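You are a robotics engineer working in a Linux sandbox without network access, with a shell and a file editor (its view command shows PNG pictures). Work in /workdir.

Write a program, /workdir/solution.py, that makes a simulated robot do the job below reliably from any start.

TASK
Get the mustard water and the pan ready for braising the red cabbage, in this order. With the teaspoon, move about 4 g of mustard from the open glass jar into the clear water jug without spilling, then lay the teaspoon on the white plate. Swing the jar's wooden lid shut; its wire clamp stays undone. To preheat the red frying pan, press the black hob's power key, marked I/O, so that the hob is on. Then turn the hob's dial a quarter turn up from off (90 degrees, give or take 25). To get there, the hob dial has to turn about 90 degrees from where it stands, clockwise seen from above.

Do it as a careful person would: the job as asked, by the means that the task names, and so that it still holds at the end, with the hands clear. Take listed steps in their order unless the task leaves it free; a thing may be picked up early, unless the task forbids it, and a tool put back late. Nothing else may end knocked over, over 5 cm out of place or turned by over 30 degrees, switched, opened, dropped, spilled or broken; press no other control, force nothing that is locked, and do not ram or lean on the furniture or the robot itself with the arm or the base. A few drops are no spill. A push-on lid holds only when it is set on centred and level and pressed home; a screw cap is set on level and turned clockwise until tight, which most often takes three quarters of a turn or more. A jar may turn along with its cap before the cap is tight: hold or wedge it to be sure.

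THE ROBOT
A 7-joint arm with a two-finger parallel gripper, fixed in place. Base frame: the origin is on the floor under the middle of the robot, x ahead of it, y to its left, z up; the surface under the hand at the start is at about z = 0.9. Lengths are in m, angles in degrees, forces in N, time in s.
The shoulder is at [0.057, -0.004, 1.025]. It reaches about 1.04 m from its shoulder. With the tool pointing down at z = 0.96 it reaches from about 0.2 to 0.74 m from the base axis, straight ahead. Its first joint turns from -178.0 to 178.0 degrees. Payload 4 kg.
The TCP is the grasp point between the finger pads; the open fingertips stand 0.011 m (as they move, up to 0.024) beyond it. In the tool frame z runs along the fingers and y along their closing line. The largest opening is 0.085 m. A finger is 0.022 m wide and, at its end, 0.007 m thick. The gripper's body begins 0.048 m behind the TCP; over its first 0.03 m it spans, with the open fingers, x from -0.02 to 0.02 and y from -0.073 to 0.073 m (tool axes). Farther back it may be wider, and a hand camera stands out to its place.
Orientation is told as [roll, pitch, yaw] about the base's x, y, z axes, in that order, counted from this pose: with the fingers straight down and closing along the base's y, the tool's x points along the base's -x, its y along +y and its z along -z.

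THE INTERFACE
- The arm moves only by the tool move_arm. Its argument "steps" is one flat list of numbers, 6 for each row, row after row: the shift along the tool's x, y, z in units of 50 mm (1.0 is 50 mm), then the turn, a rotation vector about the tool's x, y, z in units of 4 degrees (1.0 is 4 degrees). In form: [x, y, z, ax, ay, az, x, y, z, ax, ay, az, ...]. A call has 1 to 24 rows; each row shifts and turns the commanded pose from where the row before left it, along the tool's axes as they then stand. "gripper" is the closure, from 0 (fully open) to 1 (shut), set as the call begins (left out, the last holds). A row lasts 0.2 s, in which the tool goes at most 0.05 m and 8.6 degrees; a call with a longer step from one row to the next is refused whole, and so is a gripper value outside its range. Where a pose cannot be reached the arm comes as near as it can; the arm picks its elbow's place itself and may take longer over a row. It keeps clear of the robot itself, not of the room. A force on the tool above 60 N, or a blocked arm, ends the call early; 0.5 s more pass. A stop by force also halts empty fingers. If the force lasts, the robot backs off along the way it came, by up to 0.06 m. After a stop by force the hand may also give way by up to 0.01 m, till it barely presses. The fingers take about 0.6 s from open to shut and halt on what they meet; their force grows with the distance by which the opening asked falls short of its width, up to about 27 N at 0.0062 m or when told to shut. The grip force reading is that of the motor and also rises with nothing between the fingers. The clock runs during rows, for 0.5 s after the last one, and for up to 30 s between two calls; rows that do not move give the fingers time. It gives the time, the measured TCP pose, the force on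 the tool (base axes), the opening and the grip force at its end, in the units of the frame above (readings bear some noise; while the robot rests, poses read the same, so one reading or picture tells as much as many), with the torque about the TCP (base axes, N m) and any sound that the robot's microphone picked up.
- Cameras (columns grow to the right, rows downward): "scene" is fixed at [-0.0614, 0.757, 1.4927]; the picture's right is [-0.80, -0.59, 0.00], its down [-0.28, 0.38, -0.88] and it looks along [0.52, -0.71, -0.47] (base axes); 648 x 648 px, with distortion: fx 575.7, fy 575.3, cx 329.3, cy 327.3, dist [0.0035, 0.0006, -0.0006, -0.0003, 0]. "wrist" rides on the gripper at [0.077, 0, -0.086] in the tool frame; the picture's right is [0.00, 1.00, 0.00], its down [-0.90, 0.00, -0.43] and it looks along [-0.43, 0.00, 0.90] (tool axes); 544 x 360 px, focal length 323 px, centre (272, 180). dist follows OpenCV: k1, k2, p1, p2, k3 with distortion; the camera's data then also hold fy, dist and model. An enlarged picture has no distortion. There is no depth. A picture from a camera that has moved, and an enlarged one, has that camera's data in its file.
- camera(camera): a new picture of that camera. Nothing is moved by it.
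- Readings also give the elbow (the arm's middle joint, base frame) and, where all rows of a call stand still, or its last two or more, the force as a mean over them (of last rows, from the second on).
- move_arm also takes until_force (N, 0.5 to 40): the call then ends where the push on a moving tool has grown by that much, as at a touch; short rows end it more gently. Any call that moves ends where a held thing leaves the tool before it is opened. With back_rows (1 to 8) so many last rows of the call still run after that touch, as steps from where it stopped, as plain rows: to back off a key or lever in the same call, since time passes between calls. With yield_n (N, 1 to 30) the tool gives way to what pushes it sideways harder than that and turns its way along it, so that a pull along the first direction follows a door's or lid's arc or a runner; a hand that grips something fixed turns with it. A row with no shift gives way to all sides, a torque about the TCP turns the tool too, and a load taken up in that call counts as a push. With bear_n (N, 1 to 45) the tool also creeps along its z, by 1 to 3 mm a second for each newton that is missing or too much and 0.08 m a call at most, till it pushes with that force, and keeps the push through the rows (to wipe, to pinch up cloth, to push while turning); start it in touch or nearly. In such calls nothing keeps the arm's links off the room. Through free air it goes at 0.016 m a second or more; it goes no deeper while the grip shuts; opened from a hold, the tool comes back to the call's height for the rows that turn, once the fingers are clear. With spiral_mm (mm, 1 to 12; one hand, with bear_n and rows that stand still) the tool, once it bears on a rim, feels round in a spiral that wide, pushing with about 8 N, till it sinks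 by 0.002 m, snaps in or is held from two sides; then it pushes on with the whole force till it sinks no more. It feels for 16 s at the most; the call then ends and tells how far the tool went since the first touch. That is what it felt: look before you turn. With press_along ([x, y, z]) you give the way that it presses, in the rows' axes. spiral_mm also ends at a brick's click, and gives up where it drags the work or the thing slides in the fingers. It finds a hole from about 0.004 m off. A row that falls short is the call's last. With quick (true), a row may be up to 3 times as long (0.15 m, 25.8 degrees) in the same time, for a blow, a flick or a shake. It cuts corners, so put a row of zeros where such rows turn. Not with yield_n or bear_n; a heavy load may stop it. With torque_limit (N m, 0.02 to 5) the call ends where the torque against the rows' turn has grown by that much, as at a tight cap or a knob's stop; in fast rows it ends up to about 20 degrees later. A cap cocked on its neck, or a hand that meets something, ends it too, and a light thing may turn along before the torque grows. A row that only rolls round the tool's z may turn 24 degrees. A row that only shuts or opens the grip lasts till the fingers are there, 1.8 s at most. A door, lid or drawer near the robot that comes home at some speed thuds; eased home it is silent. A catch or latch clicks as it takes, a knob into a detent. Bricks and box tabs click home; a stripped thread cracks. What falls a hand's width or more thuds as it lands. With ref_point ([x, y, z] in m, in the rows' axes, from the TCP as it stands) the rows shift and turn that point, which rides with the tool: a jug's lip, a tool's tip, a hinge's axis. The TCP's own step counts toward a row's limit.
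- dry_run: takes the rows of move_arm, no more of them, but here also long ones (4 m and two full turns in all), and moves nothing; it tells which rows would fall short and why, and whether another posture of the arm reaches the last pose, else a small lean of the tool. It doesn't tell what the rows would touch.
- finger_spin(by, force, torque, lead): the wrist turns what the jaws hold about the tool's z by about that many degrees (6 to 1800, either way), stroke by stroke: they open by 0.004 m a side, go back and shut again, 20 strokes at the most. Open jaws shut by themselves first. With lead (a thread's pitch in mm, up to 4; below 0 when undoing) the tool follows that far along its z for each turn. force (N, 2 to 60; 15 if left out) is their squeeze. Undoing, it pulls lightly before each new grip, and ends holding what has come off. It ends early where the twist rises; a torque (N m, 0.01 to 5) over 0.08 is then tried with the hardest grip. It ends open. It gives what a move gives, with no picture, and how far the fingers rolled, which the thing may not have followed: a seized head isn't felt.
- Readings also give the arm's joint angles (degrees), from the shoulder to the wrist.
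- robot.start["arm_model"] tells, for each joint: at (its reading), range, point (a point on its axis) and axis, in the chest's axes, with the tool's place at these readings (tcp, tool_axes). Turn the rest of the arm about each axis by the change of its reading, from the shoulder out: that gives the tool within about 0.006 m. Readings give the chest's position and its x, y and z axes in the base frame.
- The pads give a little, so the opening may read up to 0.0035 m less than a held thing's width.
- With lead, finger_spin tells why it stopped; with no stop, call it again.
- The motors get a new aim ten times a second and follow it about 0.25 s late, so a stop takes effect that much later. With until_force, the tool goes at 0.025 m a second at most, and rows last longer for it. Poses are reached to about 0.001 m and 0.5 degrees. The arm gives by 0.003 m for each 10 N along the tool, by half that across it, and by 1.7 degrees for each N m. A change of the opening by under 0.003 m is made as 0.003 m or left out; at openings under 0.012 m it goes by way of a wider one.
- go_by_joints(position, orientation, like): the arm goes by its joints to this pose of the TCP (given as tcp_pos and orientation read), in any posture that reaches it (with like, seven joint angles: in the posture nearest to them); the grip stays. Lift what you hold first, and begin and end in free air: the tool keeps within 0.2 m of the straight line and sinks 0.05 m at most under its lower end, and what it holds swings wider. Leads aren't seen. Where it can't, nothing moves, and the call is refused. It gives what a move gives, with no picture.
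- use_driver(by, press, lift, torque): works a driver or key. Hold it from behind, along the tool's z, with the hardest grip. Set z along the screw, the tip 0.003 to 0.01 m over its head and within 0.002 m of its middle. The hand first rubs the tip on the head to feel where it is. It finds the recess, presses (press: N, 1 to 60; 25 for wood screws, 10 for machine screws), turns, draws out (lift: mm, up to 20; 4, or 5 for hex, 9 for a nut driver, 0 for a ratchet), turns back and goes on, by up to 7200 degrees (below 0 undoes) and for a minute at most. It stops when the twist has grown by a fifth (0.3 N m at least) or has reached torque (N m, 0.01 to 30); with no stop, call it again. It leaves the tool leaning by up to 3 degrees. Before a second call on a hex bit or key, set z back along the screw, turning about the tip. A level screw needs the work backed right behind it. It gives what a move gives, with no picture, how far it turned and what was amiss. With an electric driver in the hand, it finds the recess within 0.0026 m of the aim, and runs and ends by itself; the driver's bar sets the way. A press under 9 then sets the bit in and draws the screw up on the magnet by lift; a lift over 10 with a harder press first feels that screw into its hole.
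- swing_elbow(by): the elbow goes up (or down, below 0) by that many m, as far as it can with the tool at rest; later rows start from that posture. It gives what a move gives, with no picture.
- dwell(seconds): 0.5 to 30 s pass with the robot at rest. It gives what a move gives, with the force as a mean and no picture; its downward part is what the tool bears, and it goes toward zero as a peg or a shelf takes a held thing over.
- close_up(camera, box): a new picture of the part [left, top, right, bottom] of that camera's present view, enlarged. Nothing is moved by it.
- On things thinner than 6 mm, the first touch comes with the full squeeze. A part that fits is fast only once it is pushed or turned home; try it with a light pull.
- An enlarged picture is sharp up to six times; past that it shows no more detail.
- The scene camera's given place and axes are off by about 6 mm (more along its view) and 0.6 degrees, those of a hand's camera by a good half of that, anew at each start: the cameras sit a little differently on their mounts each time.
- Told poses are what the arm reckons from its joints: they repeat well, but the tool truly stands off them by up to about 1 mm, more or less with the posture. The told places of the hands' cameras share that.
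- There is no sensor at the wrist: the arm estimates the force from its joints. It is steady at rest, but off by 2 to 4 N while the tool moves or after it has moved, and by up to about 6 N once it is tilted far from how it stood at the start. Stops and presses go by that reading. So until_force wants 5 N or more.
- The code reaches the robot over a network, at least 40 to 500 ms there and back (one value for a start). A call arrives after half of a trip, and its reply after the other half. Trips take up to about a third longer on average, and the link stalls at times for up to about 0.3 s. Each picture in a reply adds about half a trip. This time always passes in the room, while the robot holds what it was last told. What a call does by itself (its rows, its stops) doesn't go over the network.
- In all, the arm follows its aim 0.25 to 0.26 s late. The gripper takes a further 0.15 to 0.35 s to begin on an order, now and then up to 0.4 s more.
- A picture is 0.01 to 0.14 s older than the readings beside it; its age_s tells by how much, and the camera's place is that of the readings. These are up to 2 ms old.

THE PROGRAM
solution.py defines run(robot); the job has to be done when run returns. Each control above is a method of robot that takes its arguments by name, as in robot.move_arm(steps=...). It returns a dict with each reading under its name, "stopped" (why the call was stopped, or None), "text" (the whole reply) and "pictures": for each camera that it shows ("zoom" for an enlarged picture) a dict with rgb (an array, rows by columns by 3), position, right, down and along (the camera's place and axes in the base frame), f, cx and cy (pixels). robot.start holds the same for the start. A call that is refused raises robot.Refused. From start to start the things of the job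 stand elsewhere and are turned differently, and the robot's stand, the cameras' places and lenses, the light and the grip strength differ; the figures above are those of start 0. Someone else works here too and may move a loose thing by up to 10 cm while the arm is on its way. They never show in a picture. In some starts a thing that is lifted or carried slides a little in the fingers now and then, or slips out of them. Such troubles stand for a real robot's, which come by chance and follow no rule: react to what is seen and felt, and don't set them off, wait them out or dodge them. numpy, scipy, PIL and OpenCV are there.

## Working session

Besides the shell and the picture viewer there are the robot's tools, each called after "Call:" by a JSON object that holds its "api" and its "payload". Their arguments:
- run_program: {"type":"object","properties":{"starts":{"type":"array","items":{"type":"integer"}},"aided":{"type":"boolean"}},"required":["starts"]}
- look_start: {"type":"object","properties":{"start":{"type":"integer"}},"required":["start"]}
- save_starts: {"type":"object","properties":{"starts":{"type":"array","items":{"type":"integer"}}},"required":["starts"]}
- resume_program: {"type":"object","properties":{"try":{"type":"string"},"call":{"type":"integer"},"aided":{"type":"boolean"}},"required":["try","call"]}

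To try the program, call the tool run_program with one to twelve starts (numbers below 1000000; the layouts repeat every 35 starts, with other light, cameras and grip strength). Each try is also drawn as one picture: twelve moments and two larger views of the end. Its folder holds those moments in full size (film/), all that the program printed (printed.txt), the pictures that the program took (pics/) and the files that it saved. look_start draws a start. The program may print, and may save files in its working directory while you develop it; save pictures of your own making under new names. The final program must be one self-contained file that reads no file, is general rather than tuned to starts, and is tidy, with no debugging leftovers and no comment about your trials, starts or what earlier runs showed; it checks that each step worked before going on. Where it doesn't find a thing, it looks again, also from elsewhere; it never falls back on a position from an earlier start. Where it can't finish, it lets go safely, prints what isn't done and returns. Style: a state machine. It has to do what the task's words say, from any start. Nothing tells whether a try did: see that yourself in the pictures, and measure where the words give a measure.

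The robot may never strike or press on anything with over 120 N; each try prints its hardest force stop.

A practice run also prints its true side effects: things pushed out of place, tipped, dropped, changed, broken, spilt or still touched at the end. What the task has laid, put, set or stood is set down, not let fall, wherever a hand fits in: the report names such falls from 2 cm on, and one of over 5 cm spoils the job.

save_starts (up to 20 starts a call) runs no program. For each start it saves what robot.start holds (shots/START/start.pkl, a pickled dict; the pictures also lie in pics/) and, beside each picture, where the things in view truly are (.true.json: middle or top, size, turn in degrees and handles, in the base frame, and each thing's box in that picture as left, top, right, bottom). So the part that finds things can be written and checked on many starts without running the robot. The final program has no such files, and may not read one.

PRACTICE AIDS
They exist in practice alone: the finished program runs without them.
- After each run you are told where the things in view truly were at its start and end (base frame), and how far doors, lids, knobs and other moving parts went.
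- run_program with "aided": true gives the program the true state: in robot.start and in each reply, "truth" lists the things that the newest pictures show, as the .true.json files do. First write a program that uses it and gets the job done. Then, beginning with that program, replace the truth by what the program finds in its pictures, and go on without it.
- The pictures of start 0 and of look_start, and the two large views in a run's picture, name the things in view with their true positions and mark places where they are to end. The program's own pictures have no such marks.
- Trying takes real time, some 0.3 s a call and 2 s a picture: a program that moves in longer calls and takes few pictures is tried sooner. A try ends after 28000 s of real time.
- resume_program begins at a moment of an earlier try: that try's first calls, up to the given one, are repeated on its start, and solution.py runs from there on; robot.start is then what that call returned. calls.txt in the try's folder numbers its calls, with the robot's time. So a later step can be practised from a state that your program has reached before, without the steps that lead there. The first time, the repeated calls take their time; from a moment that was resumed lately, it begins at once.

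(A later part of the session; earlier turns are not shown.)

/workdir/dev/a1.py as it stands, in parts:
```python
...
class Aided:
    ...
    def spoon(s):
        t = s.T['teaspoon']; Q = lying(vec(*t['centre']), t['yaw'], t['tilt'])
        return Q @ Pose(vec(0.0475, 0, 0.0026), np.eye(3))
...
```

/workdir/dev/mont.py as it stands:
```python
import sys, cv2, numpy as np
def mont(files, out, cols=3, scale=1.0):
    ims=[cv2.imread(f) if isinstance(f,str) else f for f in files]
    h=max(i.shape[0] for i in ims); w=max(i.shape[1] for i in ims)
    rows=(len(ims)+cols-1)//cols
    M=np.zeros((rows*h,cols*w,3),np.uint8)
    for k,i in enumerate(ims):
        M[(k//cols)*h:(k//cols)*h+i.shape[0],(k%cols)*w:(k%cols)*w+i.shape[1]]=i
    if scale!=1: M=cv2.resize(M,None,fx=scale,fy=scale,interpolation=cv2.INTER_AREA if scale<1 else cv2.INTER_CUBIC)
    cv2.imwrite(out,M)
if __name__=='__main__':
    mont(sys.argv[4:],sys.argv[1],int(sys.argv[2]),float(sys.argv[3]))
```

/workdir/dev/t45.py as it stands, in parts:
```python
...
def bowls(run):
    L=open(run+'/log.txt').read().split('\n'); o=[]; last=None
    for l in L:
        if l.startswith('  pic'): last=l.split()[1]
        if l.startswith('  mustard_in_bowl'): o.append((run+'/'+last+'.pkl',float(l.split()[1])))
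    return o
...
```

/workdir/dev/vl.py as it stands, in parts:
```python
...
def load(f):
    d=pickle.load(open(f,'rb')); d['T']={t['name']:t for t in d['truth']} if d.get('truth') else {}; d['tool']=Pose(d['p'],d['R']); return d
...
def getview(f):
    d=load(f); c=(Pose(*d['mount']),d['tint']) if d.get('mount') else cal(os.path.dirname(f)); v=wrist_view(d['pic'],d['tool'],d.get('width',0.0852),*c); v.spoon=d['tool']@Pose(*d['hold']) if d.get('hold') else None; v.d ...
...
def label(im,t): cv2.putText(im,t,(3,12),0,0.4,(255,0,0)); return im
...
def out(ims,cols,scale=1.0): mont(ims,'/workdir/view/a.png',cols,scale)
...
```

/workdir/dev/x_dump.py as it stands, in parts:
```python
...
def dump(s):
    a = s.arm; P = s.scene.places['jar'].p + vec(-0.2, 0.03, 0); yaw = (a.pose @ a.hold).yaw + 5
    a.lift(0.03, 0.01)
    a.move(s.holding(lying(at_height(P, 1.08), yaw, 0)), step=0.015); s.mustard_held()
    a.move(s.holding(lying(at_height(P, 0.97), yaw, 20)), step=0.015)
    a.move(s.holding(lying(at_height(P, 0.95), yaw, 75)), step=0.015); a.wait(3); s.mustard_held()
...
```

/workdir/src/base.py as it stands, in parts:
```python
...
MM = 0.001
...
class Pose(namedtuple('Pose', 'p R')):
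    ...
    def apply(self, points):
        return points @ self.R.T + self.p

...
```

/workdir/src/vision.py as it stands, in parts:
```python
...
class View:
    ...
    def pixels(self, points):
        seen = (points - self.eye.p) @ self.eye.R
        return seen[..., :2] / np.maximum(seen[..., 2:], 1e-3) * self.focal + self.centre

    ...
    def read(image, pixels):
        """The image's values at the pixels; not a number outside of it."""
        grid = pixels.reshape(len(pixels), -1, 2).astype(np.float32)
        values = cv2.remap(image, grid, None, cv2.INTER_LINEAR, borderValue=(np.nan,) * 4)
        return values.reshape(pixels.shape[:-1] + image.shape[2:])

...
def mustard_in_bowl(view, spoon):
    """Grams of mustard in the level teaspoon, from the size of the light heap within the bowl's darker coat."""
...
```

```bash
cd /workdir && cat src/job.py
```

```text
# ---------------------------------------------------------------------------------------------------- finding things

# How a thing is found: the functions that spot and fit it and the least score that each must give, the point that is
# looked at (in the thing's frame), from how far, and how much a close-up takes in.
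Kind = namedtuple('Kind', 'spot spotted fit fitted middle distance size')
KINDS = {
    'teaspoon': Kind(spot_spoon, 0.28, fit_spoon, 0.26, SPOON_MIDDLE, 0.33, 0.18),
    'jar': Kind(spot_jar, 0.45, fit_jar, 0.2, ORIGIN, 0.25, 0.16),
    'jug': Kind(spot_jug, 0.31, fit_jug, 0.45, ORIGIN, 0.38, None),
    'plate': Kind(spot_plate, 0.52, None, None, ORIGIN, 0.33, None),
    'hob': Kind(spot_panel, 0.55, fit_panel, 0.35, ORIGIN, 0.28, None),
}
WORKTOP = Area(vec(0.47, 0.05), vec(0.33, 0.72))
NEARBY = 0.13

# Two rounds of looks over the worktop: the camera's distance from the shoulder, its height, its bearings and leans.
ROUNDS = [(0.42, 1.45, [(50, 42), (5, 42), (-40, 42), (-40, 24), (5, 24), (50, 24)]),
          (0.47, 1.38, [(65, 18), (30, 18), (-10, 18), (-50, 18), (-50, 42), (-15, 42), (25, 42), (60, 42)])]


class Scene:
    """Where the things are, as last seen with the wrist camera."""

    def __init__(self, arm):
        self.arm = arm
        self.mount = self.tint = self.counter = None
        self.places, self.unsure = {}, set(KINDS)

    def shot(self, point=None, size=None):
        """A picture, or a close-up that takes in size around point, with the tool's pose and opening."""
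        arm = self.arm
        if size is None:
            return arm.robot.camera(camera='wrist')['pictures']['wrist'], arm.pose, arm.width
        seen = (arm.pose @ self.mount).inverse().apply(point)
        half = PICTURE / PICTURE[1] * np.clip(size / 2 * FOCAL / seen[2], 30, PICTURE[1] / 2)
        centre = np.clip(PICTURE / 2 + FOCAL * seen[:2] / seen[2], half, PICTURE - half)
        corners = np.r_[centre - half, centre + half].round().astype(int).tolist()
        return arm.robot.close_up(camera='wrist', box=corners)['pictures']['zoom'], arm.pose, arm.width

    def past_spoon(self, picture, tool, width):
        view = wrist_view(picture, tool, width, self.mount, self.tint)
        if self.arm.hold is not None:
            hide_spoon(view, tool @ self.arm.hold)
        return view

    def look(self, point=None, size=None):
        return self.past_spoon(*self.shot(point, size))

    def look_in_hand(self):
        middle = (self.arm.pose @ self.arm.hold).apply(vec(-0.012, 0, 0))
        return wrist_view(*self.shot(middle, 0.08), self.mount, self.tint)

    def survey(self, radius, z, looks):
        """Views of the whole worktop; the first of them also tell how the camera sits and what colours it gives."""
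        shots = []
        for side, lean in looks:
            self.arm.travel(hand(LENS, at_height(SHOULDER + radius * heading(side), z), side, lean))
            shots.append(self.shot())
        if self.mount is None:
            pictures = [picture['rgb'] for picture, _, _ in shots]
            self.mount, self.tint = calibrate(pictures), counter_tint(pictures)
        views = [self.past_spoon(*shot) for shot in shots]
        self.counter = bare_counter(views, WORKTOP)
        return views

    def hover(self, point, distance):
        """Bring the camera over a point, as nearly straight above it as the arm's reach allows."""
        focus = LENS + distance * SIGHT
        if self.arm.hold is not None:
            focus = focus + 0.08 * SIGHT + vec(0, 0.09, 0)
        poses = [hand(focus, point, bearing(point), lean) for lean in np.arange(LENS_TILT - 20, 60, 2)]
        self.arm.travel(max(poses, key=lambda pose: min(self.arm.ease(pose), 0.5)
                            - 0.1 * np.linalg.norm(pose.R @ SIGHT + UP)))

    def examine(self, name, place):
        """The pose of a thing that is at or near the place, as seen from above; None if it is not there."""
        kind = KINDS[name]
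        for _ in range(3):
            point = place.apply(kind.middle)
            self.hover(point, kind.distance)
            view = self.look()
            score, place = kind.spot([view], Area(point, NEARBY + np.linalg.norm(kind.middle)))
            if score < kind.spotted:
                return None
            if apart(place.apply(kind.middle), point) < 0.04:
                break
        if kind.fit:
            score, place = kind.fit(self.look(place.apply(kind.middle), kind.size) if kind.size else view, place)
            if score < kind.fitted:
                return None
        if name == 'jar':
            score, place = find_open_lid(view, place)
            if score < 0.25:
                return None
        return place

    def guesses(self, name):
        """Places to look for a thing: where it was, then what looks most like it anywhere on the worktop."""
        if name in self.places:
            yield self.places[name]
        for looks in ROUNDS:
            views, ruled_out = self.survey(*looks), []
            for _ in range(2):
                score, place = KINDS[name].spot(views, WORKTOP._replace(ruled_out=ruled_out))
                if score > 0.7 * KINDS[name].spotted:
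                    yield place
                ruled_out.append(place.p)

    def locate(self, name):
        for guess in self.guesses(name):
            place = self.examine(name, guess)
            if place is not None:
                self.places[name] = place
                self.unsure.discard(name)
                return place
        raise Trouble('the %s is nowhere to be seen' % name)

    def recall(self, name):
        return self.locate(name) if name in self.unsure else self.places[name]

    def accept(self, name, least, score, place):
        if score < least:
            self.unsure.add(name)
            raise Trouble('the %s is not where it was' % name)
        self.places[name] = place
        self.unsure.discard(name)
        return place

    def confirm(self, name):
        """A thing's exact pose, as seen from where the hand is right before it gets there."""
        kind, place = KINDS[name], self.places[name]
        return self.accept(name, kind.fitted, *kind.fit(self.look(place.apply(kind.middle), kind.size), place))

    def glance(self, name):
        """The place of a thing that is near where it was, as seen from where the hand is."""
        kind = KINDS[name]
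        return self.accept(name, kind.spotted, *kind.spot([self.look()], Area(self.places[name].p, NEARBY)))

    def obstacles(self):
        """The tops and radii of the jug with its handle, the jar with its lid, and the hob with the pan."""
        jug, jar, hob = (self.places[name] for name in ('jug', 'jar', 'hob'))
        return [(jug.p, 0.11), (jar.p + 0.057 * UP, 0.1), (hob.apply(vec(0, 0.15, 0.088)), 0.2)]

    def free_spots(self, start):
        """Points of the counter to which the teaspoon can be carried low from start, and the room around each."""
        points, room = self.counter
        for name, radius in ('jug', 0.11), ('plate', 0.1):
            centre = at_height(self.places[name].p, COUNTER)
            ways = np.linspace(at_height(start, COUNTER), points, 12)
            passing = np.linalg.norm(ways - centre, axis=-1) - radius
            room = np.where(passing.min(axis=0) > min(apart(start, centre) - radius, 0.08) - 5 * MM,
                            np.minimum(room, passing[-1]), 0)
        return [(point, free) for point, free in zip(points, room) if free > 0.07 and apart(point, start) < 0.3]


# ----------------------------------------------------------------------------------------------------------- the job

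GRIP_AT, GRIP_LEAN = vec(-0.0625, 0, MM - BOWL_HEIGHT), 60      # for the fingers' lower corner, in the spoon's frame
BALANCE = vec(-0.0525, 0, 2 * MM - BOWL_HEIGHT)
AJAR = 0.7                                       # the closure at which the fingers just clear the spoon's handle
GRAMS, GRAMS_OFF = 4.0, 0.8

# The bowl's way through the jar's narrow mouth: mm ahead of the jar's axis, mm over its rim, and the least pitch.
OVER_JAR, DIPPED = (0, 35, 38), (4.5, -22, 43)
WAY_OUT = [(4.5, -20, 41), (3, -18, 38), (2, -15, 35), (1.5, -12, 30), (1, -9, 25), (0.5, -6, 20), (0, -3, 15),
           (0, 2, 11), (0, 7, 6)]
# Its way into the jug: mm over the rim, and pitch.
WAY_DOWN = [(35, 0), (12, 20), (-10, 75)]


def spoon_grip(spoon):
    return hand(LOWER_CORNER, spoon.apply(GRIP_AT), spoon.yaw, GRIP_LEAN)


class Job:
    """The state machine: each state is a method that does one step, checks it and returns the next state."""

    PATIENCE = 6                                 # so often a state may be entered

    def __init__(self, robot):
        self.arm = Arm(robot)
        self.scene = Scene(self.arm)
        self.troubles = (Trouble, robot.Refused)
        self.visits = Counter()
        self.drain = 17                          # the pitch at which the bowl leaves the mustard: steeper holds less
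        self.todo = {'mustard': 'the mustard is not in the jug', 'teaspoon': 'the teaspoon is not on the plate',
                     'lid': 'the jar is not shut', 'key': 'the hob is not on', 'dial': 'the dial is not turned up'}

    def run(self):
        state = self.look_around
        while state is not None:
            self.visits[state] += 1
            if self.visits[state] > self.PATIENCE:
                self.give_up()
                break
            try:
                state = state()
            except self.troubles as trouble:
                print('%s: %s' % (state.__name__, trouble))
                state = self.recover(state)
        print('Not done: %s.' % '; '.join(self.todo.values()) if self.todo else 'All done.')

    def recover(self, state):
        """Back out of whatever the hand was at, and tell where to go on."""
        arm = self.arm
        if arm.hold is not None and not self.grips_spoon():
            self.scene.places['teaspoon'] = lying(at_height((arm.pose @ arm.hold).p, COUNTER), (arm.pose @ arm.hold).yaw)
            arm.hold, state = None, self.take_spoon
        try:
            if arm.hold is None:
                arm.grip(max(0.0, 0.8 - arm.width / 0.085))
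                arm.rise()
                arm.grip(0.0)
            elif arm.pose.p[2] < TRAVEL_HEIGHT:
                arm.lift(0.04, step=0.008)
                arm.wait(2)
        except self.troubles as trouble:
            print('recover: %s' % trouble)
        return state

    def give_up(self):
        """Set the teaspoon down if it is held, and take the hand out of the way."""
        for way_out in self.lay_spoon, self.put_spoon_back:
            if self.arm.hold is not None:
                try:
                    way_out()
                except self.troubles as trouble:
                    print('%s: %s' % (way_out.__name__, trouble))
        self.recover(None)

    # -- handling the teaspoon

    def grips_spoon(self):
        return 0.004 < self.arm.width < 0.012

    def holding(self, spoon):
        """The tool pose that has the held teaspoon at the given pose."""
        return spoon @ self.arm.hold.inverse()

    def check_hold(self):
        """See how the teaspoon sits in the fingers now; returns the view."""
        arm = self.arm
        if not self.grips_spoon():
            raise Trouble('the teaspoon is not in the fingers')
        view = self.scene.look_in_hand()
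        score, hold = fit_held_spoon(view, arm.pose, arm.hold)
        if score < 0.22:
            raise Trouble('the teaspoon does not show in the fingers')
        arm.hold = hold
        return view

    def mustard_held(self):
        view = self.check_hold()
        return mustard_in_bowl(view, self.arm.pose @ self.arm.hold)

    def pinch(self, grip):
        """Feel for the counter with the fingertips on both sides of the handle, and close them just above it."""
        arm = self.arm
        arm.move(grip.shifted(7 * MM * UP), step=0.015, gripper=AJAR)
        arm.touch(-0.015 * UP)
        if abs(arm.pose.p[2] - grip.p[2]) > 6 * MM:
            raise Trouble('the fingertips did not meet the counter')
        arm.lift(2 * MM)
        arm.grip(1.0)
        if not self.grips_spoon():
            raise Trouble('the fingers missed the teaspoon')

    def let_go(self):
        self.arm.grip(AJAR)
        self.arm.hold = None
        self.arm.lift(0.03)
        self.arm.rise(gripper=0.0)

    def set_down(self, spoon):
        """Lower the held teaspoon till it rests at about the given pose, and let go."""
        arm = self.arm
        arm.move(self.holding(spoon.shifted(0.012 * UP)), step=0.01)
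        if not arm.touch(-0.024 * UP, 5) or not self.grips_spoon():
            raise Trouble('the teaspoon was not set down')
        arm.lift(MM)
        self.scene.places['teaspoon'] = lying(at_height((arm.pose @ arm.hold).p, spoon.p[2]), spoon.yaw)
        self.let_go()

    # -- plans

    def plan_turn(self, spoon):
        """A grip from above and the tool's pose at the end, to lay the teaspoon so that it is easy to take."""
        arm, obstacles, balance = self.arm, self.scene.obstacles(), spoon.apply(BALANCE)
        spots = sorted(self.scene.free_spots(balance), key=lambda spot: apart(spot[0], balance) - 2 * min(spot[1], 0.1))
        if not spots:
            raise Trouble('there is no free spot for the teaspoon')

        def worth(goal, room):
            return (min(arm.ease(spoon_grip(goal), obstacles), 0.8) + 10 * min(room, 0.1)
                    - 2 * apart(goal.apply(BALANCE), balance) - abs(wrap(goal.yaw - spoon.yaw)) / 1000)

        goals = [(lying(at_height(point, spoon.p[2]), yaw) @ lying(-BALANCE * vec(1, 0, 0), 0), room)
                 for point, room in spots[:120:2] for yaw in bearing(point) + np.arange(-90, 91, 15)]
        goal, _ = max(goals, key=lambda option: worth(*option))
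        options = []
        for lean in 0, 8, 16:
            for yaw in spoon.yaw, spoon.yaw + 180:
                R = leaned_out(hand(ORIGIN, balance, yaw, 0), lean).R
                pick = Pose(balance - R @ FINGERTIP, R)
                put = goal @ spoon.inverse() @ pick
                ease = min(arm.ease(pick, obstacles), arm.ease(put, obstacles), 0.3)
                options.append((ease - lean / 100 - abs(posture(pick)[6] - posture(put)[6]) / 2000, pick, put))
        score, pick, put = max(options, key=lambda option: option[0])
        if score < -0.6:
            raise Trouble('the teaspoon lies where the hand cannot get at it')
        return pick, put

    def in_jar(self, jar, yaw, ahead, over, pitch):
        return self.holding(lying(jar.p + (ahead * heading(yaw) + over * UP) * MM, yaw, pitch))

    def way_out_of_jar(self, jar, yaw):
        poses = [self.in_jar(jar, yaw, ahead, over, max(pitch, self.drain)) for ahead, over, pitch in WAY_OUT]
        level = self.in_jar(jar, yaw, 0, 32, 0)
        return poses + straight(poses[-1], level, 0.015, 6, self.arm.pivot) + [level]

    def way_to_jug(self, start, yaw, offset=0.042 * UP):
        over = self.holding(lying(self.scene.places['jug'].p, yaw) @ lying(offset, 0))
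        high = Pose(at_height(start.p, max(start.p[2], over.p[2])), start.R)
        return straight(start, high, 0.01, 5) + around(high, over, 0.018, 3.5, self.arm.pivot, 0) + [over]

    def way_into_jug(self, start, yaw):
        poses = [start]
        for over, pitch in WAY_DOWN:
            station = self.holding(lying(self.scene.places['jug'].p + over * MM * UP, yaw, pitch))
            poses += straight(poses[-1], station, 0.014, 5, self.arm.pivot)
        return poses[1:]

    def plan_pour(self, start, joints, sides=(1, -1)):
        """How much at ease the arm is from start till the teaspoon is tipped into the jug, and the yaw for that."""
        options = []
        for aside in (side * angle for side in sides for angle in (40, 55, 70, 85, 100)):
            yaw = bearing(self.scene.places['jug'].p) + aside
            way = self.way_to_jug(start, yaw)
            ease = self.arm.ease_along(way[::2] + self.way_into_jug(way[-1], yaw), joints)
            options.append((min(ease, 0.8) - abs(abs(aside) - 70) / 500, yaw))
        return max(options)

    def plan_scoop(self, jar):
        """The teaspoon's yaw in the jar: across the line from hinge to clamp, and with a good way on to the jug."""
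        chain, options = self.arm.chain, []
        for aside in 20, 30, 10, -20, -30, 45, -45, 60, -60:
            yaw = bearing(jar.p) + aside
            if 45 < abs(wrap(yaw - jar.yaw)) < 135:
                way = [self.in_jar(jar, yaw, *station) for station in (OVER_JAR, DIPPED)] + self.way_out_of_jar(jar, yaw)
                postures = chain.track(posture(way[0]), way)
                ease = min(chain.ease(joints, self.scene.obstacles()[:1]) for joints in postures)
                options.append((min(ease, self.plan_pour(way[-1], postures[-1], [np.sign(aside)])[0]), yaw))
                if options[-1][0] > 0.6:
                    break
        return max(options)[1]

    # -- states

    def look_around(self):
        scene = self.scene
        self.arm.grip(0.0, rows=1)
        views = scene.survey(*ROUNDS[0])
        for name, kind in KINDS.items():
            score, place = kind.spot(views, WORKTOP)
            if score > 0.7 * kind.spotted:
                scene.places[name] = place
            elif name not in scene.places:
                scene.locate(name)
        scene.locate('jug')
        scene.locate('jar')
        return self.take_spoon

    def take_spoon(self):
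        arm, scene = self.arm, self.scene
        spoon = scene.locate('teaspoon')
        if 'mustard' not in self.todo and apart(spoon.apply(SPOON_MIDDLE), scene.places['plate'].p) < 0.05:
            return self.check_plate
        if arm.ease(spoon_grip(spoon), scene.obstacles()) < 0.3:
            return self.turn_spoon
        arm.travel(spoon_grip(spoon).shifted(0.04 * UP))
        spoon = scene.confirm('teaspoon')
        self.pinch(spoon_grip(spoon))
        arm.hold = arm.pose.inverse() @ spoon
        arm.lift(0.04)
        self.check_hold()
        return self.scoop if 'mustard' in self.todo else self.lay_spoon

    def turn_spoon(self):
        """The teaspoon lies badly for scooping: pick it up from above and lay it down with its bowl ahead."""
        arm, scene = self.arm, self.scene
        spoon = scene.recall('teaspoon')
        pick, put = self.plan_turn(spoon)
        arm.travel(pick.shifted(0.035 * UP))
        seen = scene.confirm('teaspoon')
        self.pinch(seen @ spoon.inverse() @ pick)
        arm.hold = arm.pose.inverse() @ seen
        goal = put @ pick.inverse() @ spoon
        arm.lift(0.015, step=0.01)
        arm.move(Pose(at_height(put.p, arm.pose.p[2]), arm.pose.R), step=0.02)
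        arm.follow(around(arm.pose, self.holding(goal).shifted(0.015 * UP), 0.02, 6.5, ORIGIN, arm.joints[6]))
        self.set_down(goal)
        return self.take_spoon

    def put_spoon_back(self):
        """Lay the teaspoon where it was taken from, to grip it anew."""
        spoon = self.scene.places['teaspoon']
        self.arm.travel(self.holding(spoon.shifted(0.04 * UP)))
        self.set_down(spoon)
        return self.take_spoon

    def scoop(self):
        arm, scene = self.arm, self.scene
        jar = scene.recall('jar')
        yaw = self.plan_scoop(jar)
        arm.travel(self.in_jar(jar, yaw, *OVER_JAR).shifted(0.05 * UP))
        self.check_hold()
        if arm.hold.inverse().apply(LOWER_CORNER)[0] > -0.049:
            return self.put_spoon_back
        jar = scene.confirm('jar')
        for _ in range(3):
            arm.move(self.in_jar(jar, yaw, *OVER_JAR), step=0.015)
            self.check_hold()
            jar = scene.confirm('jar')
            arm.settle(self.in_jar(jar, yaw, *OVER_JAR))
            arm.move(self.in_jar(jar, yaw, *DIPPED), step=0.006)
            arm.wait(2.5)
            arm.follow(self.way_out_of_jar(jar, yaw))
            arm.wait(1)
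            grams = self.mustard_held()
            if abs(grams - GRAMS) < GRAMS_OFF:
                return self.carry
            self.drain = np.clip(self.drain + 5 * (grams - GRAMS), 6, 30)
        raise Trouble('the teaspoon holds %.1f g of mustard' % grams)

    def carry(self):
        """Bring the level teaspoon over the middle of the jug; if the jug is gone, look for it from either side."""
        arm, scene = self.arm, self.scene
        _, yaw = self.plan_pour(arm.pose, arm.joints)
        if 'jug' in scene.unsure:
            arm.follow(self.way_to_jug(arm.pose, yaw, vec(-0.07, 0.08 * (-1) ** self.visits[self.carry], 0.07)))
            scene.glance('jug')
            _, yaw = self.plan_pour(arm.pose, arm.joints)
        arm.follow(self.way_to_jug(arm.pose, yaw))
        self.check_hold()
        jug = scene.confirm('jug')
        return self.pour if apart((arm.pose @ arm.hold).p, jug.p) < 0.012 else self.carry

    def pour(self):
        arm, jug = self.arm, self.scene.places['jug']
        yaw = (arm.pose @ arm.hold).yaw
        arm.follow(self.way_into_jug(arm.pose, yaw))
        for _ in range(3):
            arm.wait(3)
            if self.mustard_held() < 1:
                del self.todo['mustard']
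                arm.move(self.holding(lying(jug.p + 0.065 * UP, yaw, 40)), step=0.015)
                return self.lay_spoon
        raise Trouble('the mustard does not leave the teaspoon')

    def lay_spoon(self):
        arm, scene = self.arm, self.scene

        def on(plate, yaw):
            return lying(at_height(plate.p, COUNTER + 0.016), yaw) @ lying(-SPOON_MIDDLE, 0)

        plate = scene.places['plate'] if self.visits[self.lay_spoon] <= 1 else scene.recall('plate')
        yaw = max(range(-180, 180, 10), key=lambda yaw: arm.ease(self.holding(on(plate, yaw)), scene.obstacles())
                  - abs(wrap(yaw - bearing(plate.p))) / 1000)
        arm.travel(self.holding(lying(at_height(plate.p, TRAVEL_HEIGHT), yaw, 0 if 'mustard' in self.todo else 35)))
        self.check_hold()
        for height in 0.045, 0.0:
            seen = scene.glance('plate')
            if apart(seen.p, plate.p) > 0.02:
                raise Trouble('the plate has been moved')
            plate = seen
            if height:
                arm.move(self.holding(on(plate, yaw).shifted(height * UP)), step=0.02)
                self.check_hold()
        self.set_down(on(plate, yaw))
        return self.check_plate

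    def check_plate(self):
        plate = self.scene.locate('plate')
        try:
            spoon = self.scene.confirm('teaspoon')
        except Trouble:
            spoon = self.scene.locate('teaspoon')
        if apart(spoon.apply(SPOON_MIDDLE), plate.p) > 0.05:
            return self.take_spoon
        del self.todo['teaspoon']
        return self.shut_lid

    def shut_lid(self):
        """Push the lid from behind with the shut fingers, along its arc, till it drops onto the jar."""
        arm, scene = self.arm, self.scene

        def behind(jar, side, angle):
            point = (jar @ lid_pose(angle)).apply(HINGE * vec(1, 0, 0) + vec(-0.05, 0, 0.038))
            return hand(vec(0, 0, 0.018), point, jar.yaw + 140 * side, 50)

        jar = scene.locate('jar')
        side = max((1, -1), key=lambda side: min(arm.ease(behind(jar, side, angle)) for angle in (142, 25)))
        outside = behind(jar, side, 142).shifted(0.04 * jar.R[:, 0])
        arm.travel(Pose(at_height(outside.p, TRAVEL_HEIGHT), outside.R))
        jar = scene.confirm('jar')
        arm.move(behind(jar, side, 142).shifted(0.04 * jar.R[:, 0]), step=0.02, gripper=1.0)
        arm.move(behind(jar, side, 142), step=0.01)
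        arm.follow([behind(jar, side, angle) for angle in range(137, 24, -4)])
        arm.rise(gripper=0.0)
        return self.check_lid

    def check_lid(self):
        jar = self.scene.places['jar']
        self.scene.hover(jar.p, KINDS['jar'].distance)
        view = self.scene.look(jar.p, KINDS['jar'].size)
        score, jar = fit_shut_lid(view, jar)
        if score < 0.4 or mustard_shows(view, jar) > 0.3:
            return self.shut_lid
        del self.todo['lid']
        return self.check_hob

    def check_hob(self):
        """Read the display and the dial, and go on with what is missing."""
        scene = self.scene
        panel = scene.locate('hob')
        if not display_lit(scene.look(panel.p, 0.08), panel):
            return self.press_key
        self.todo.pop('key', None)
        self.dial = dial_angle(scene.look(panel.apply(DIAL), 0.08), panel)
        if self.dial is None:
            raise Trouble("the dial's pointer does not show")
        if abs(self.dial - 90) > 15:
            return self.turn_dial
        del self.todo['dial']
        return None

    def press_key(self):
        arm, scene = self.arm, self.scene

        def on_key(panel, lean):
            return hand(LOWER_CORNER if lean else FINGERTIP, panel.apply(KEY), bearing(panel.apply(KEY)), lean)

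        panel = scene.places['hob']
        lean = max((0, 10, 20, 30), key=lambda lean: min(arm.ease(on_key(panel, lean).shifted(0.03 * UP)), 0.3))
        arm.travel(on_key(panel, lean).shifted(0.06 * UP))
        press = on_key(scene.confirm('hob'), lean)
        arm.move(press.shifted(0.012 * UP), step=0.015, gripper=1.0)
        arm.touch(-0.02 * UP)
        arm.lift(0.03, step=0.03)
        arm.rise(gripper=0.0)
        return self.check_hob

    def turn_dial(self):
        arm, scene = self.arm, self.scene
        by = 90 - (self.dial if abs(self.dial) > 12 else 0)

        def on_dial(panel, lean, share):
            point = panel.apply(DIAL) + 0.018 * UP
            return hand(vec(0, 0, 0.012), point, bearing(point) + by * (0.5 - share), lean)

        panel = scene.places['hob']
        lean = max(range(10, 45, 5), key=lambda lean: min(0.4, *(arm.ease(on_dial(panel, lean, end)) for end in (0, 1))))
        arm.travel(on_dial(panel, lean, 0).shifted(0.04 * UP))
        panel = scene.confirm('hob')
        arm.grip(0.35, rows=1)
        arm.move(on_dial(panel, lean, 0), step=0.012)
        arm.grip(1.0)
        if arm.width < 0.02:
            raise Trouble('the fingers missed the dial')
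        arm.follow([on_dial(panel, lean, share) for share in [*np.linspace(0, 1, 16)[1:], 1]])
        arm.grip(0.35)
        arm.lift(0.04)
        arm.rise(gripper=0.0)
        return self.check_hob


def run(robot):
    Job(robot).run()
```

```bash
cd /workdir && cat dev/hook.py dev/vl.py dev/t45.py dev/t46.py dev/summ.py dev/x_dump.py dev/x_d.py dev/x_drain.py; ls runs runs/*/ | head -100
```

```text
# ---- development hook
import pickle, time, functools, traceback
np.set_printoptions(precision=4, suppress=True, linewidth=200)
LOG = open('log.txt', 'w'); TRUTH = {}; DEV = dict(n=0, state='', t=0, fresh=[])
def log(*a): print(*a, file=LOG, flush=True)
def learn(r):
    DEV['t'] = r.get('t', DEV['t']); DEV['fresh'] = [t['name'] for t in r.get('truth') or []]
    for t in r.get('truth') or []:
        old = TRUTH.get(t['name'])
        if old and apart(old['centre'], t['centre']) > 0.004 and t['name'] in ('clip-top mustard jar', 'water jug', 'side plate', 'glass hob', 'red frying pan', 'silicone turner', 'hot dog bun'): log('MOVED', t['name'], old['centre'], t['centre'], old.get('yaw'), t.get('yaw'))
        TRUTH[t['name']] = t
class Spy:
    def __init__(s, robot): s.r = robot; s.start = robot.start; s.Refused = robot.Refused; learn(robot.start)
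    def __getattr__(s, name):
        def call(**k):
            try: r = getattr(s.r, name)(**k)
            except s.Refused as e: log('  REFUSED', name, e); raise
            learn(r)
            if name not in ('camera', 'close_up'):
                log('    %s t %.1f' % (name[:4], r['t']), r['tcp_pos'], 'q', [int(q) for q in r['joint angles']], 'w', r['width'], 'F', r['force'], r['stopped'] or '', [l for l in r['text'].split('\n') if 'heard' in l or 'short' in l] or '')
            return r
        return call
def true_pose(fn):
    try:
        if 'spoon' in fn: t = TRUTH['teaspoon']; return lying(vec(*t['centre']), t['yaw'], t['tilt']) @ Pose(vec(0.0475, 0, 0.0026), np.eye(3))
        if 'jug' in fn: t = TRUTH['water jug']; return lying(vec(*t['centre']) - 0.0148 * heading(t['yaw']), 0)
        if 'plate' in fn: return lying(vec(*TRUTH['side plate']['centre']), 0)
        if 'panel' in fn: k = vec(*TRUTH['hob power key']['centre']); d = vec(*TRUTH['hob dial']['pivot']); return lying((k + d) / 2, angle_of(d - k))
        return lying(vec(*TRUTH['clip-top mustard jar']['centre']), angle_of(TRUTH['wooden jar lid']['axis']) - 90)
    except KeyError: return None
def spied(name):
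    f = globals()[name]
    def g(*a):
        t0 = time.process_time(); r = f(*a); dt = time.process_time() - t0
        if isinstance(r, tuple):
            P = a[1] @ r[1] if name == 'fit_held_spoon' else r[1]; Q = true_pose(name)
            err = 'err %s %.1f' % (((P.p - Q.p) * 1000).round(1)[:3 if 'held' in name else 2], wrap(P.yaw - Q.yaw)) if Q else ''
            extra = 'hold %s pitch %.1f corner %.1f' % ((r[1].p * 1000).round(1), -np.degrees(np.arcsin(P.R[2, 0])), r[1].inverse().apply(LOWER_CORNER)[0] * 1000) if 'held' in name else ''
            log('  %s %.2f' % (name, r[0]), P.p.round(4), '%.1f' % P.yaw, err, extra, '(%.1fs)' % dt)
        else: log('  %s' % name, r)
        return r
    globals()[name] = g
for _n in 'spot_spoon spot_jar spot_jug fit_jug spot_plate spot_panel fit_spoon fit_held_spoon fit_jar find_open_lid fit_shut_lid fit_panel mustard_in_bowl mustard_shows display_lit dial_angle'.split(): spied(_n)
for _k, _v in KINDS.items(): KINDS[_k] = _v._replace(spot=globals()[_v.spot.__name__], fit=_v.fit and globals()[_v.fit.__name__])
_shot = Scene.shot
def shot(s, point=None, size=None):
    pic, tool, width = _shot(s, point, size); DEV['n'] += 1; name = '%02d_%s' % (DEV['n'], DEV['state'])
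    pickle.dump(dict(pic=pic, p=tool.p, R=tool.R, truth=list(TRUTH.values()), fresh=DEV['fresh'], width=width, hold=s.arm.hold and tuple(s.arm.hold), mount=s.mount and tuple(s.mount), tint=s.tint), open(name + '.pkl', 'wb'))
    log('  pic', name, size or ''); return pic, tool, width
Scene.shot = shot
def staged(name):
    f = getattr(Job, name)
    @functools.wraps(f)
    def g(s, *a):
        if name != 'recover': DEV['state'] = name
        log('STATE', name, 't', DEV['t'])
        try: return f(s, *a)
        except Exception as e: log('TROUBLE', name, repr(e) if isinstance(e, s.troubles) else traceback.format_exc()); raise
    setattr(Job, name, g)
STATES = 'look_around take_spoon turn_spoon put_spoon_back scoop carry pour lay_spoon check_plate shut_lid check_lid check_hob press_key turn_dial recover give_up'.split()
for _n in STATES: staged(_n)
def run(robot):
    Job(Spy(robot)).run(); log('END', DEV['t'], 'cpu', time.process_time())
import glob, pickle, time, sys, os
sys.path.insert(0,'/workdir/dev')
from mont import mont
exec(open('/workdir/src/base.py').read()+open('/workdir/src/vision.py').read(), globals())
np.set_printoptions(precision=2, suppress=True, linewidth=200)
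def load(f):
    d=pickle.load(open(f,'rb')); d['T']={t['name']:t for t in d['truth']} if d.get('truth') else {}; d['tool']=Pose(d['p'],d['R']); return d
RUNS=sorted(glob.glob('/workdir/runs/009*')+glob.glob('/workdir/runs/01*'))
def files(run,name): return sorted(glob.glob('%s/[0-9][0-9]_%s.pkl'%(run,name)))
CAL={}
def cal(run):
    if run not in CAL:
        fs=files(run,'look') or files(run,'look_around')[:6] or sorted(glob.glob(run+'/look?.pkl'))
        P=[load(f)['pic']['rgb'] for f in fs]; CAL[run]=calibrate(P), counter_tint(P)
    return CAL[run]
def getview(f):
    d=load(f); c=(Pose(*d['mount']),d['tint']) if d.get('mount') else cal(os.path.dirname(f)); v=wrist_view(d['pic'],d['tool'],d.get('width',0.0852),*c); v.spoon=d['tool']@Pose(*d['hold']) if d.get('hold') else None; v.d=d; v.T=d['T']; v.name=f[14:-4]; return v
RUNS8=sorted(glob.glob('/workdir/runs/008*'))
def show(img,lo=0,hi=1.4):
    img=np.nan_to_num(img,nan=lo); im=np.clip((img-lo)/(hi-lo)*255,0,255).astype(np.uint8)
    return np.ascontiguousarray(im[:,:,::-1]) if im.ndim==3 else cv2.cvtColor(im,8)
def dots(im,uv,c=(0,0,255),r=0):
    for u in np.reshape(uv,(-1,2)):
        if np.isfinite(u).all(): cv2.circle(im,(int(round(u[0])),int(round(u[1]))),r,c,-1)
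    return im
def label(im,t): cv2.putText(im,t,(3,12),0,0.4,(255,0,0)); return im
def rect(v,img,c,half,res):
    g=np.arange(-half,half,res); P=np.stack(np.broadcast_arrays(c[0]-g[:,None],c[1]-g[None,:],c[2]),-1)
    return v.read(img,v.pixels(P))
def out(ims,cols,scale=1.0): mont(ims,'/workdir/view/a.png',cols,scale)
def looks(r): return [getview(f) for f in files(r,'look') or files(r,'look_around')[:6] or sorted(glob.glob(r+'/look?.pkl'))]
def tjug(T): t=T['water jug']; return vec(*t['centre'])-0.0148*heading(t['yaw'])
def tspoon(T,sign=1): t=T['teaspoon']; return lying(vec(*t['centre']), t['yaw'], sign*t['tilt']) @ Pose(vec(0.0475, 0, 0.0026), np.eye(3))
LAST={}
_peak=Plan.peak
def peak(self,scores,yaw=0):
    r=_peak(self,scores,yaw); far=np.hypot(*(self.points[...,:2]-r[1].p[:2]).transpose(2,0,1))>0.05
    LAST.setdefault('all',[]).append((r[0],r[1])); LAST['all'].append(_peak(self,np.where(far,scores,-9))); return r
Plan.peak=peak
def second(p,far=0.05):
    a=[s for s,q in LAST.pop('all') if apart(p,q.p)>far]; return max(a) if a else -9

def tspoon_signed(T):
    t=T['teaspoon']; S=np.array([-69.5,-55,-40,-25,-10,0,15,20,30,36,44,50,56,62,66,69.5]); H=np.array([1.5,0,1.5,4,7,8.6,11.3,11,4.5,2,.4,0,.6,2.5,5,9.5])
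    lo=np.c_[S-47.5,0*S,H-9.6]*MM; hi=SPOON_SHAPE*vec(1,0,1)*MM
    return min((tspoon(T,k) for k in (1,-1)),key=lambda P:abs(P.apply(lo)[:,2].min()-t['foot_top_z'][0])+abs(P.apply(hi)[:,2].max()-t['foot_top_z'][1]))

def G(*names): return [f for n in names for f in sorted(glob.glob('/workdir/runs/*/[0-9][0-9]_%s.pkl'%n)+glob.glob('/workdir/runs/008*/%s.pkl'%n))]
def tpanel(T): k=vec(*T['hob power key']['centre']); d=vec(*T['hob dial']['pivot']); return lying(at_height((k+d)/2,0.952),angle_of(d-k))
def tjar(T): return lying(at_height(T['clip-top mustard jar']['centre'],JAR_RIM),angle_of(T['wooden jar lid']['axis'])-90)

WORKTOP = Area(vec(0.47, 0.05), vec(0.33, 0.72))
from vl import *
import re
def bowls(run):
    L=open(run+'/log.txt').read().split('\n'); o=[]; last=None
    for l in L:
        if l.startswith('  pic'): last=l.split()[1]
        if l.startswith('  mustard_in_bowl'): o.append((run+'/'+last+'.pkl',float(l.split()[1])))
    return o
if __name__=='__main__':
    ims=[]
    for r,ks in (('018_start11',(0,1,2,3,4,5,21,22)),('018_start14',(1,3,5,7,9,13,17,21)),('017_start14',(0,1,2)),('017_start2',(0,2)),('017_start6',(0,)),('013_start12',(0,)),('013_start8',(0,))):
        b=bowls('/workdir/runs/'+r)
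        for k in ks:
            f,g=b[k]; v=getview(f); c=v.pixels(v.spoon.p).astype(int)
            im=np.ascontiguousarray(v.d['pic']['rgb'][max(c[1]-100,0):c[1]+100,c[0]-85:c[0]+85,::-1]); ims.append(label(im,'%s %.2f'%(r[4:],g)))
    out(ims,8,1.15)
from t45 import *
for r in sorted(glob.glob('/workdir/runs/01[2378]*')):
    o=[]
    for f,g in bowls(r):
        v=getview(f); o.append('%.2f>%.2f'%(g,mustard_in_bowl(v,v.spoon)))
    print(r[14:],' '.join(o))
import sys,glob,re,collections
for r in sorted(sum((glob.glob('/workdir/runs/'+a+'*') for a in sys.argv[1:]),[]),key=lambda r:(r[14:17],int(r.split('start')[1]))):
    L=open(r+'/log.txt').read().split('\n'); sc=collections.defaultdict(list); er=collections.defaultdict(float); st=[]; g=[]; extra=[]; F=0; cor=[]; gj=0
    for l in L:
        w=l.split()
        if not w: continue
        if w[0]=='STATE': st.append(w[1])
        elif w[0] in('TROUBLE','MOVED','REFUSED','Traceback') and not re.search('shred|dish|heap',l): extra.append(l.strip()[:140])
        elif w[0]=='mustard_in_bowl': g.append('%.1f'%float(w[1]))
        elif w[0]=='dial_angle': g.append('d'+w[1])
        elif w[0]=='go_b': gj+=1
        elif re.match('spot_|fit_|find_',w[0]):
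            sc[w[0]].append(float(w[1])); m=re.search(r'err \[([^\]]*)\]',l)
            if m: er[w[0]]=max(er[w[0]],max(abs(float(x)) for x in m.group(1).split()))
            m=re.search(r'corner (\S+)',l)
            if m: cor.append(float(m.group(1)))
    ab=dict(look_around='L',take_spoon='T',turn_spoon='U',put_spoon_back='B',scoop='S',carry='C',pour='P',lay_spoon='Y',check_plate='y',shut_lid='J',check_lid='j',check_hob='h',press_key='K',turn_dial='D',recover='!',give_up='X')
    print(r[14:],''.join(ab.get(s,'?') for s in st),' '.join(g),'corner %.0f..%.0f'%(min(cor or [0]),max(cor or [0])),'joints',gj)
    print('   ',' '.join('%s %.2f%s'%(k.replace('spot_','s:').replace('fit_','f:').replace('find_','').replace('_spoon','').replace('_lid',''),min(v),'/%.0f'%er[k] if er[k] else '') for k,v in sc.items()))
    for e in extra: print('     ',e)

GRAMS_OFF = 9
def dump(s):
    a = s.arm; P = s.scene.places['jar'].p + vec(-0.2, 0.03, 0); yaw = (a.pose @ a.hold).yaw + 5
    a.lift(0.03, 0.01)
    a.move(s.holding(lying(at_height(P, 1.08), yaw, 0)), step=0.015); s.mustard_held()
    a.move(s.holding(lying(at_height(P, 0.97), yaw, 20)), step=0.015)
    a.move(s.holding(lying(at_height(P, 0.95), yaw, 75)), step=0.015); a.wait(3); s.mustard_held()
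Job.carry = dump
_init = Job.__init__
def init(s, robot):
    _init(s, robot); s.drain = DRAIN; log('DRAIN', DRAIN)
Job.__init__ = init
DRAIN = 23

GRAMS_OFF = 9
def series(s):
    a = s.arm; jar = s.scene.places['jar']; yaw = (a.pose @ a.hold).yaw
    for drain in (17, 23, 27, 31, 35, 39, 31, 23, 17):
        s.drain = drain
        a.move(s.in_jar(jar, yaw, *OVER_JAR), step=0.015); s.check_hold(); jar = s.scene.confirm('jar'); a.settle(s.in_jar(jar, yaw, *OVER_JAR))
        a.move(s.in_jar(jar, yaw, *DIPPED), step=0.006); a.wait(2.5)
        a.follow(s.way_out_of_jar(jar, yaw)); a.wait(1); log('RESULT drain', drain, '%.2f' % s.mustard_held())
    s.drain = 15
    a.move(s.in_jar(jar, yaw, *OVER_JAR), step=0.015); a.move(s.in_jar(jar, yaw, *DIPPED), step=0.006); a.wait(2.5)
    a.follow(s.way_out_of_jar(jar, yaw)); a.wait(1); log('RESULT full', '%.2f' % s.mustard_held())
    for pitch in (10, 15, 20, 25, 30, 35):
        a.move(s.in_jar(jar, yaw, -6, 22, pitch), step=0.01); a.wait(3)
        a.move(s.in_jar(jar, yaw, 0, 35, 0), step=0.01); a.wait(1); log('RESULT tip', pitch, '%.2f' % s.mustard_held())
Job.carry = series
runs:
002_start0
003_start1
004_start1
005_start1
006_start1
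007_start2
008_start0
008_start1
008_start10
008_start11
008_start12
008_start13
008_start17
008_start3
008_start5
009_start0
009_start3
010_start1
010_start2
010_start3
010_start4
010_start5
010_start6
011_start1
011_start10
011_start4
011_start7
011_start8
011_start9
012_start0
012_start3
013_start12
013_start3
013_start8
014_start0
015_start0
015_start5
016_start0
016_start12
017_start11
017_start14
017_start2
017_start6
018_start11
018_start14
019_start11
019_start2

runs/002_start0/:
calls.txt
film
film.png
pics
printed.txt
sc_jar.pkl
sc_jar.png
sc_jug.pkl
sc_jug.png
sc_spoon.pkl
sc_spoon.png
solution.py
w_dial.pkl
w_dial.png
w_jar.pkl
w_jar.png
w_jar2.pkl
w_jar2.png
w_key.pkl
w_key.png
w_spoon.pkl
w_spoon.png
z_dial.pkl
z_dial.png
z_jar.pkl
z_jar.png
z_jar2.pkl
z_jar2.png
z_key.pkl
z_key.png
z_spoon.pkl
z_spoon.png

runs/003_start1/:
calls.txt
film
film.png
pics
printed.txt
s1.pkl
s1.png
s2.pkl
s2.png
s3.pkl
s3.png
s4.pkl
s4.png
s5.pkl
s5.png
solution.py
```

```bash
cd /workdir/dev && cat > t47.py <<'EOF'
from t45 import *
ALL=[]
for r in sorted(glob.glob('/workdir/runs/01[23789]*')):
    for k,(f,g) in enumerate(bowls(r)):
        v=getview(f)
        cell=0.25
        x, y = np.meshgrid(np.arange(-24, 24, cell), np.arange(-16, 16, cell), indexing='ij')
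        P=v.pixels(v.spoon.apply(np.stack([x, y, 0 * x + 0.5], axis=-1) * MM))
        rgb=np.nan_to_num(v.read(v.rgb,P)); raw=np.nan_to_num(v.read(v.d['pic']['rgb'].astype(np.float32),P))
        pitch=-np.degrees(np.arcsin(v.spoon.R[2,0]))
        ALL.append(dict(name='%s/%d'%(r[14:].replace('_start','s'),k),rgb=rgb,raw=raw,g=g,now=mustard_in_bowl(v,v.spoon),pitch=pitch,f=f))
pickle.dump(ALL,open('bowls.pkl','wb'))
print(len(ALL))
print(' '.join('%s:%.1f(%d)'%(a['name'],a['now'],a['pitch']) for a in ALL))
EOF
python t47.py
```

```text
104
012s0/0:4.7(0) 012s3/0:4.4(0) 013s12/0:4.7(0) 013s12/1:0.0(74) 013s3/0:4.1(0) 013s3/1:0.0(74) 013s8/0:4.6(0) 013s8/1:0.0(74) 017s11/0:4.4(0) 017s11/1:4.4(0) 017s11/2:0.0(75) 017s14/0:4.4(0) 017s14/1:0.0(0) 017s14/2:0.0(74) 017s2/0:4.5(0) 017s2/1:4.6(0) 017s2/2:0.0(75) 017s6/0:4.0(0) 017s6/1:4.0(0) 017s6/2:0.0(74) 018s11/0:4.7(0) 018s11/1:4.6(0) 018s11/2:4.6(0) 018s11/3:4.0(0) 018s11/4:0.0(0) 018s11/5:4.0(0) 018s11/6:3.9(0) 018s11/7:3.9(0) 018s11/8:3.9(0) 018s11/9:4.2(0) 018s11/10:4.3(0) 018s11/11:4.0(0) 018s11/12:4.0(0) 018s11/13:4.1(0) 018s11/14:4.2(0) 018s11/15:3.9(0) 018s11/16:3.9(0) 018s11/17:4.1(0) 018s11/18:4.2(0) 018s11/19:4.1(0) 018s11/20:4.0(0) 018s11/21:3.6(0) 018s11/22:0.0(0) 018s11/23:4.1(0) 018s11/24:4.1(0) 018s14/0:4.1(0) 018s14/1:4.2(0) 018s14/2:4.1(1) 018s14/3:4.2(0) 018s14/4:4.2(0) 018s14/5:4.7(0) 018s14/6:4.1(1) 018s14/7:0.0(0) 018s14/8:2.7(1) 018s14/9:0.0(0) 018s14/10:3.7(3) 018s14/11:4.3(0) 018s14/12:4.4(1) 018s14/13:4.4(0) 018s14/14:4.4(0) 018s14/15:4.4(0) 018s14/16:4.4(0) 018s14/17:4.7(0) 018s14/18:4.8(0) 018s14/19:4.5(0) 018s14/20:4.5(0) 018s14/21:0.0(0) 018s14/22:4.1(1) 018s14/23:4.3(0) 018s14/24:4.2(0) 019s11/0:4.5(0) 019s11/1:4.4(0) 019s11/2:4.1(0) 019s11/3:0.0(0) 019s11/4:3.6(0) 019s11/5:3.5(0) 019s11/6:0.0(0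) 019s11/7:0.0(0) 019s11/8:3.7(0) 019s11/9:4.2(0) 019s11/10:4.2(0) 019s11/11:4.2(0) 019s11/12:4.2(0) 019s11/13:4.1(0) 019s11/14:0.0(0) 019s11/15:0.0(0) 019s11/16:0.0(0) 019s2/0:4.8(0) 019s2/1:4.8(0) 019s2/2:4.6(0) 019s2/3:4.3(0) 019s2/4:3.8(0) 019s2/5:3.4(0) 019s2/6:3.3(0) 019s2/7:3.9(0) 019s2/8:4.5(0) 019s2/9:4.5(0) 019s2/10:4.6(0) 019s2/11:4.6(0) 019s2/12:4.6(0) 019s2/13:4.4(0) 019s2/14:3.9(0) 019s2/15:0.0(0) 019s2/16:0.0(0)
```

```bash
cd /workdir/dev && cat > t48.py <<'EOF'
from vl import *
ALL=pickle.load(open('bowls.pkl','rb'))
sel=[a for a in ALL if a['now']==0]+[a for a in ALL if a['name'] in ('018s14/8','018s14/10','019s2/5','019s2/6','019s11/5','019s2/0','017s6/0','013s3/0','013s8/0','012s0/0','013s12/0','017s14/0')]
ims=[label(np.ascontiguousarray(cv2.resize(a['raw'].astype(np.uint8)[::-1,::-1,::-1],None,fx=1.2,fy=1.2)),'%s %.1f'%(a['name'],a['now'])) for a in sel]
out(ims,9,1.0)
EOF
python t48.py
```

```text
(no output)
```

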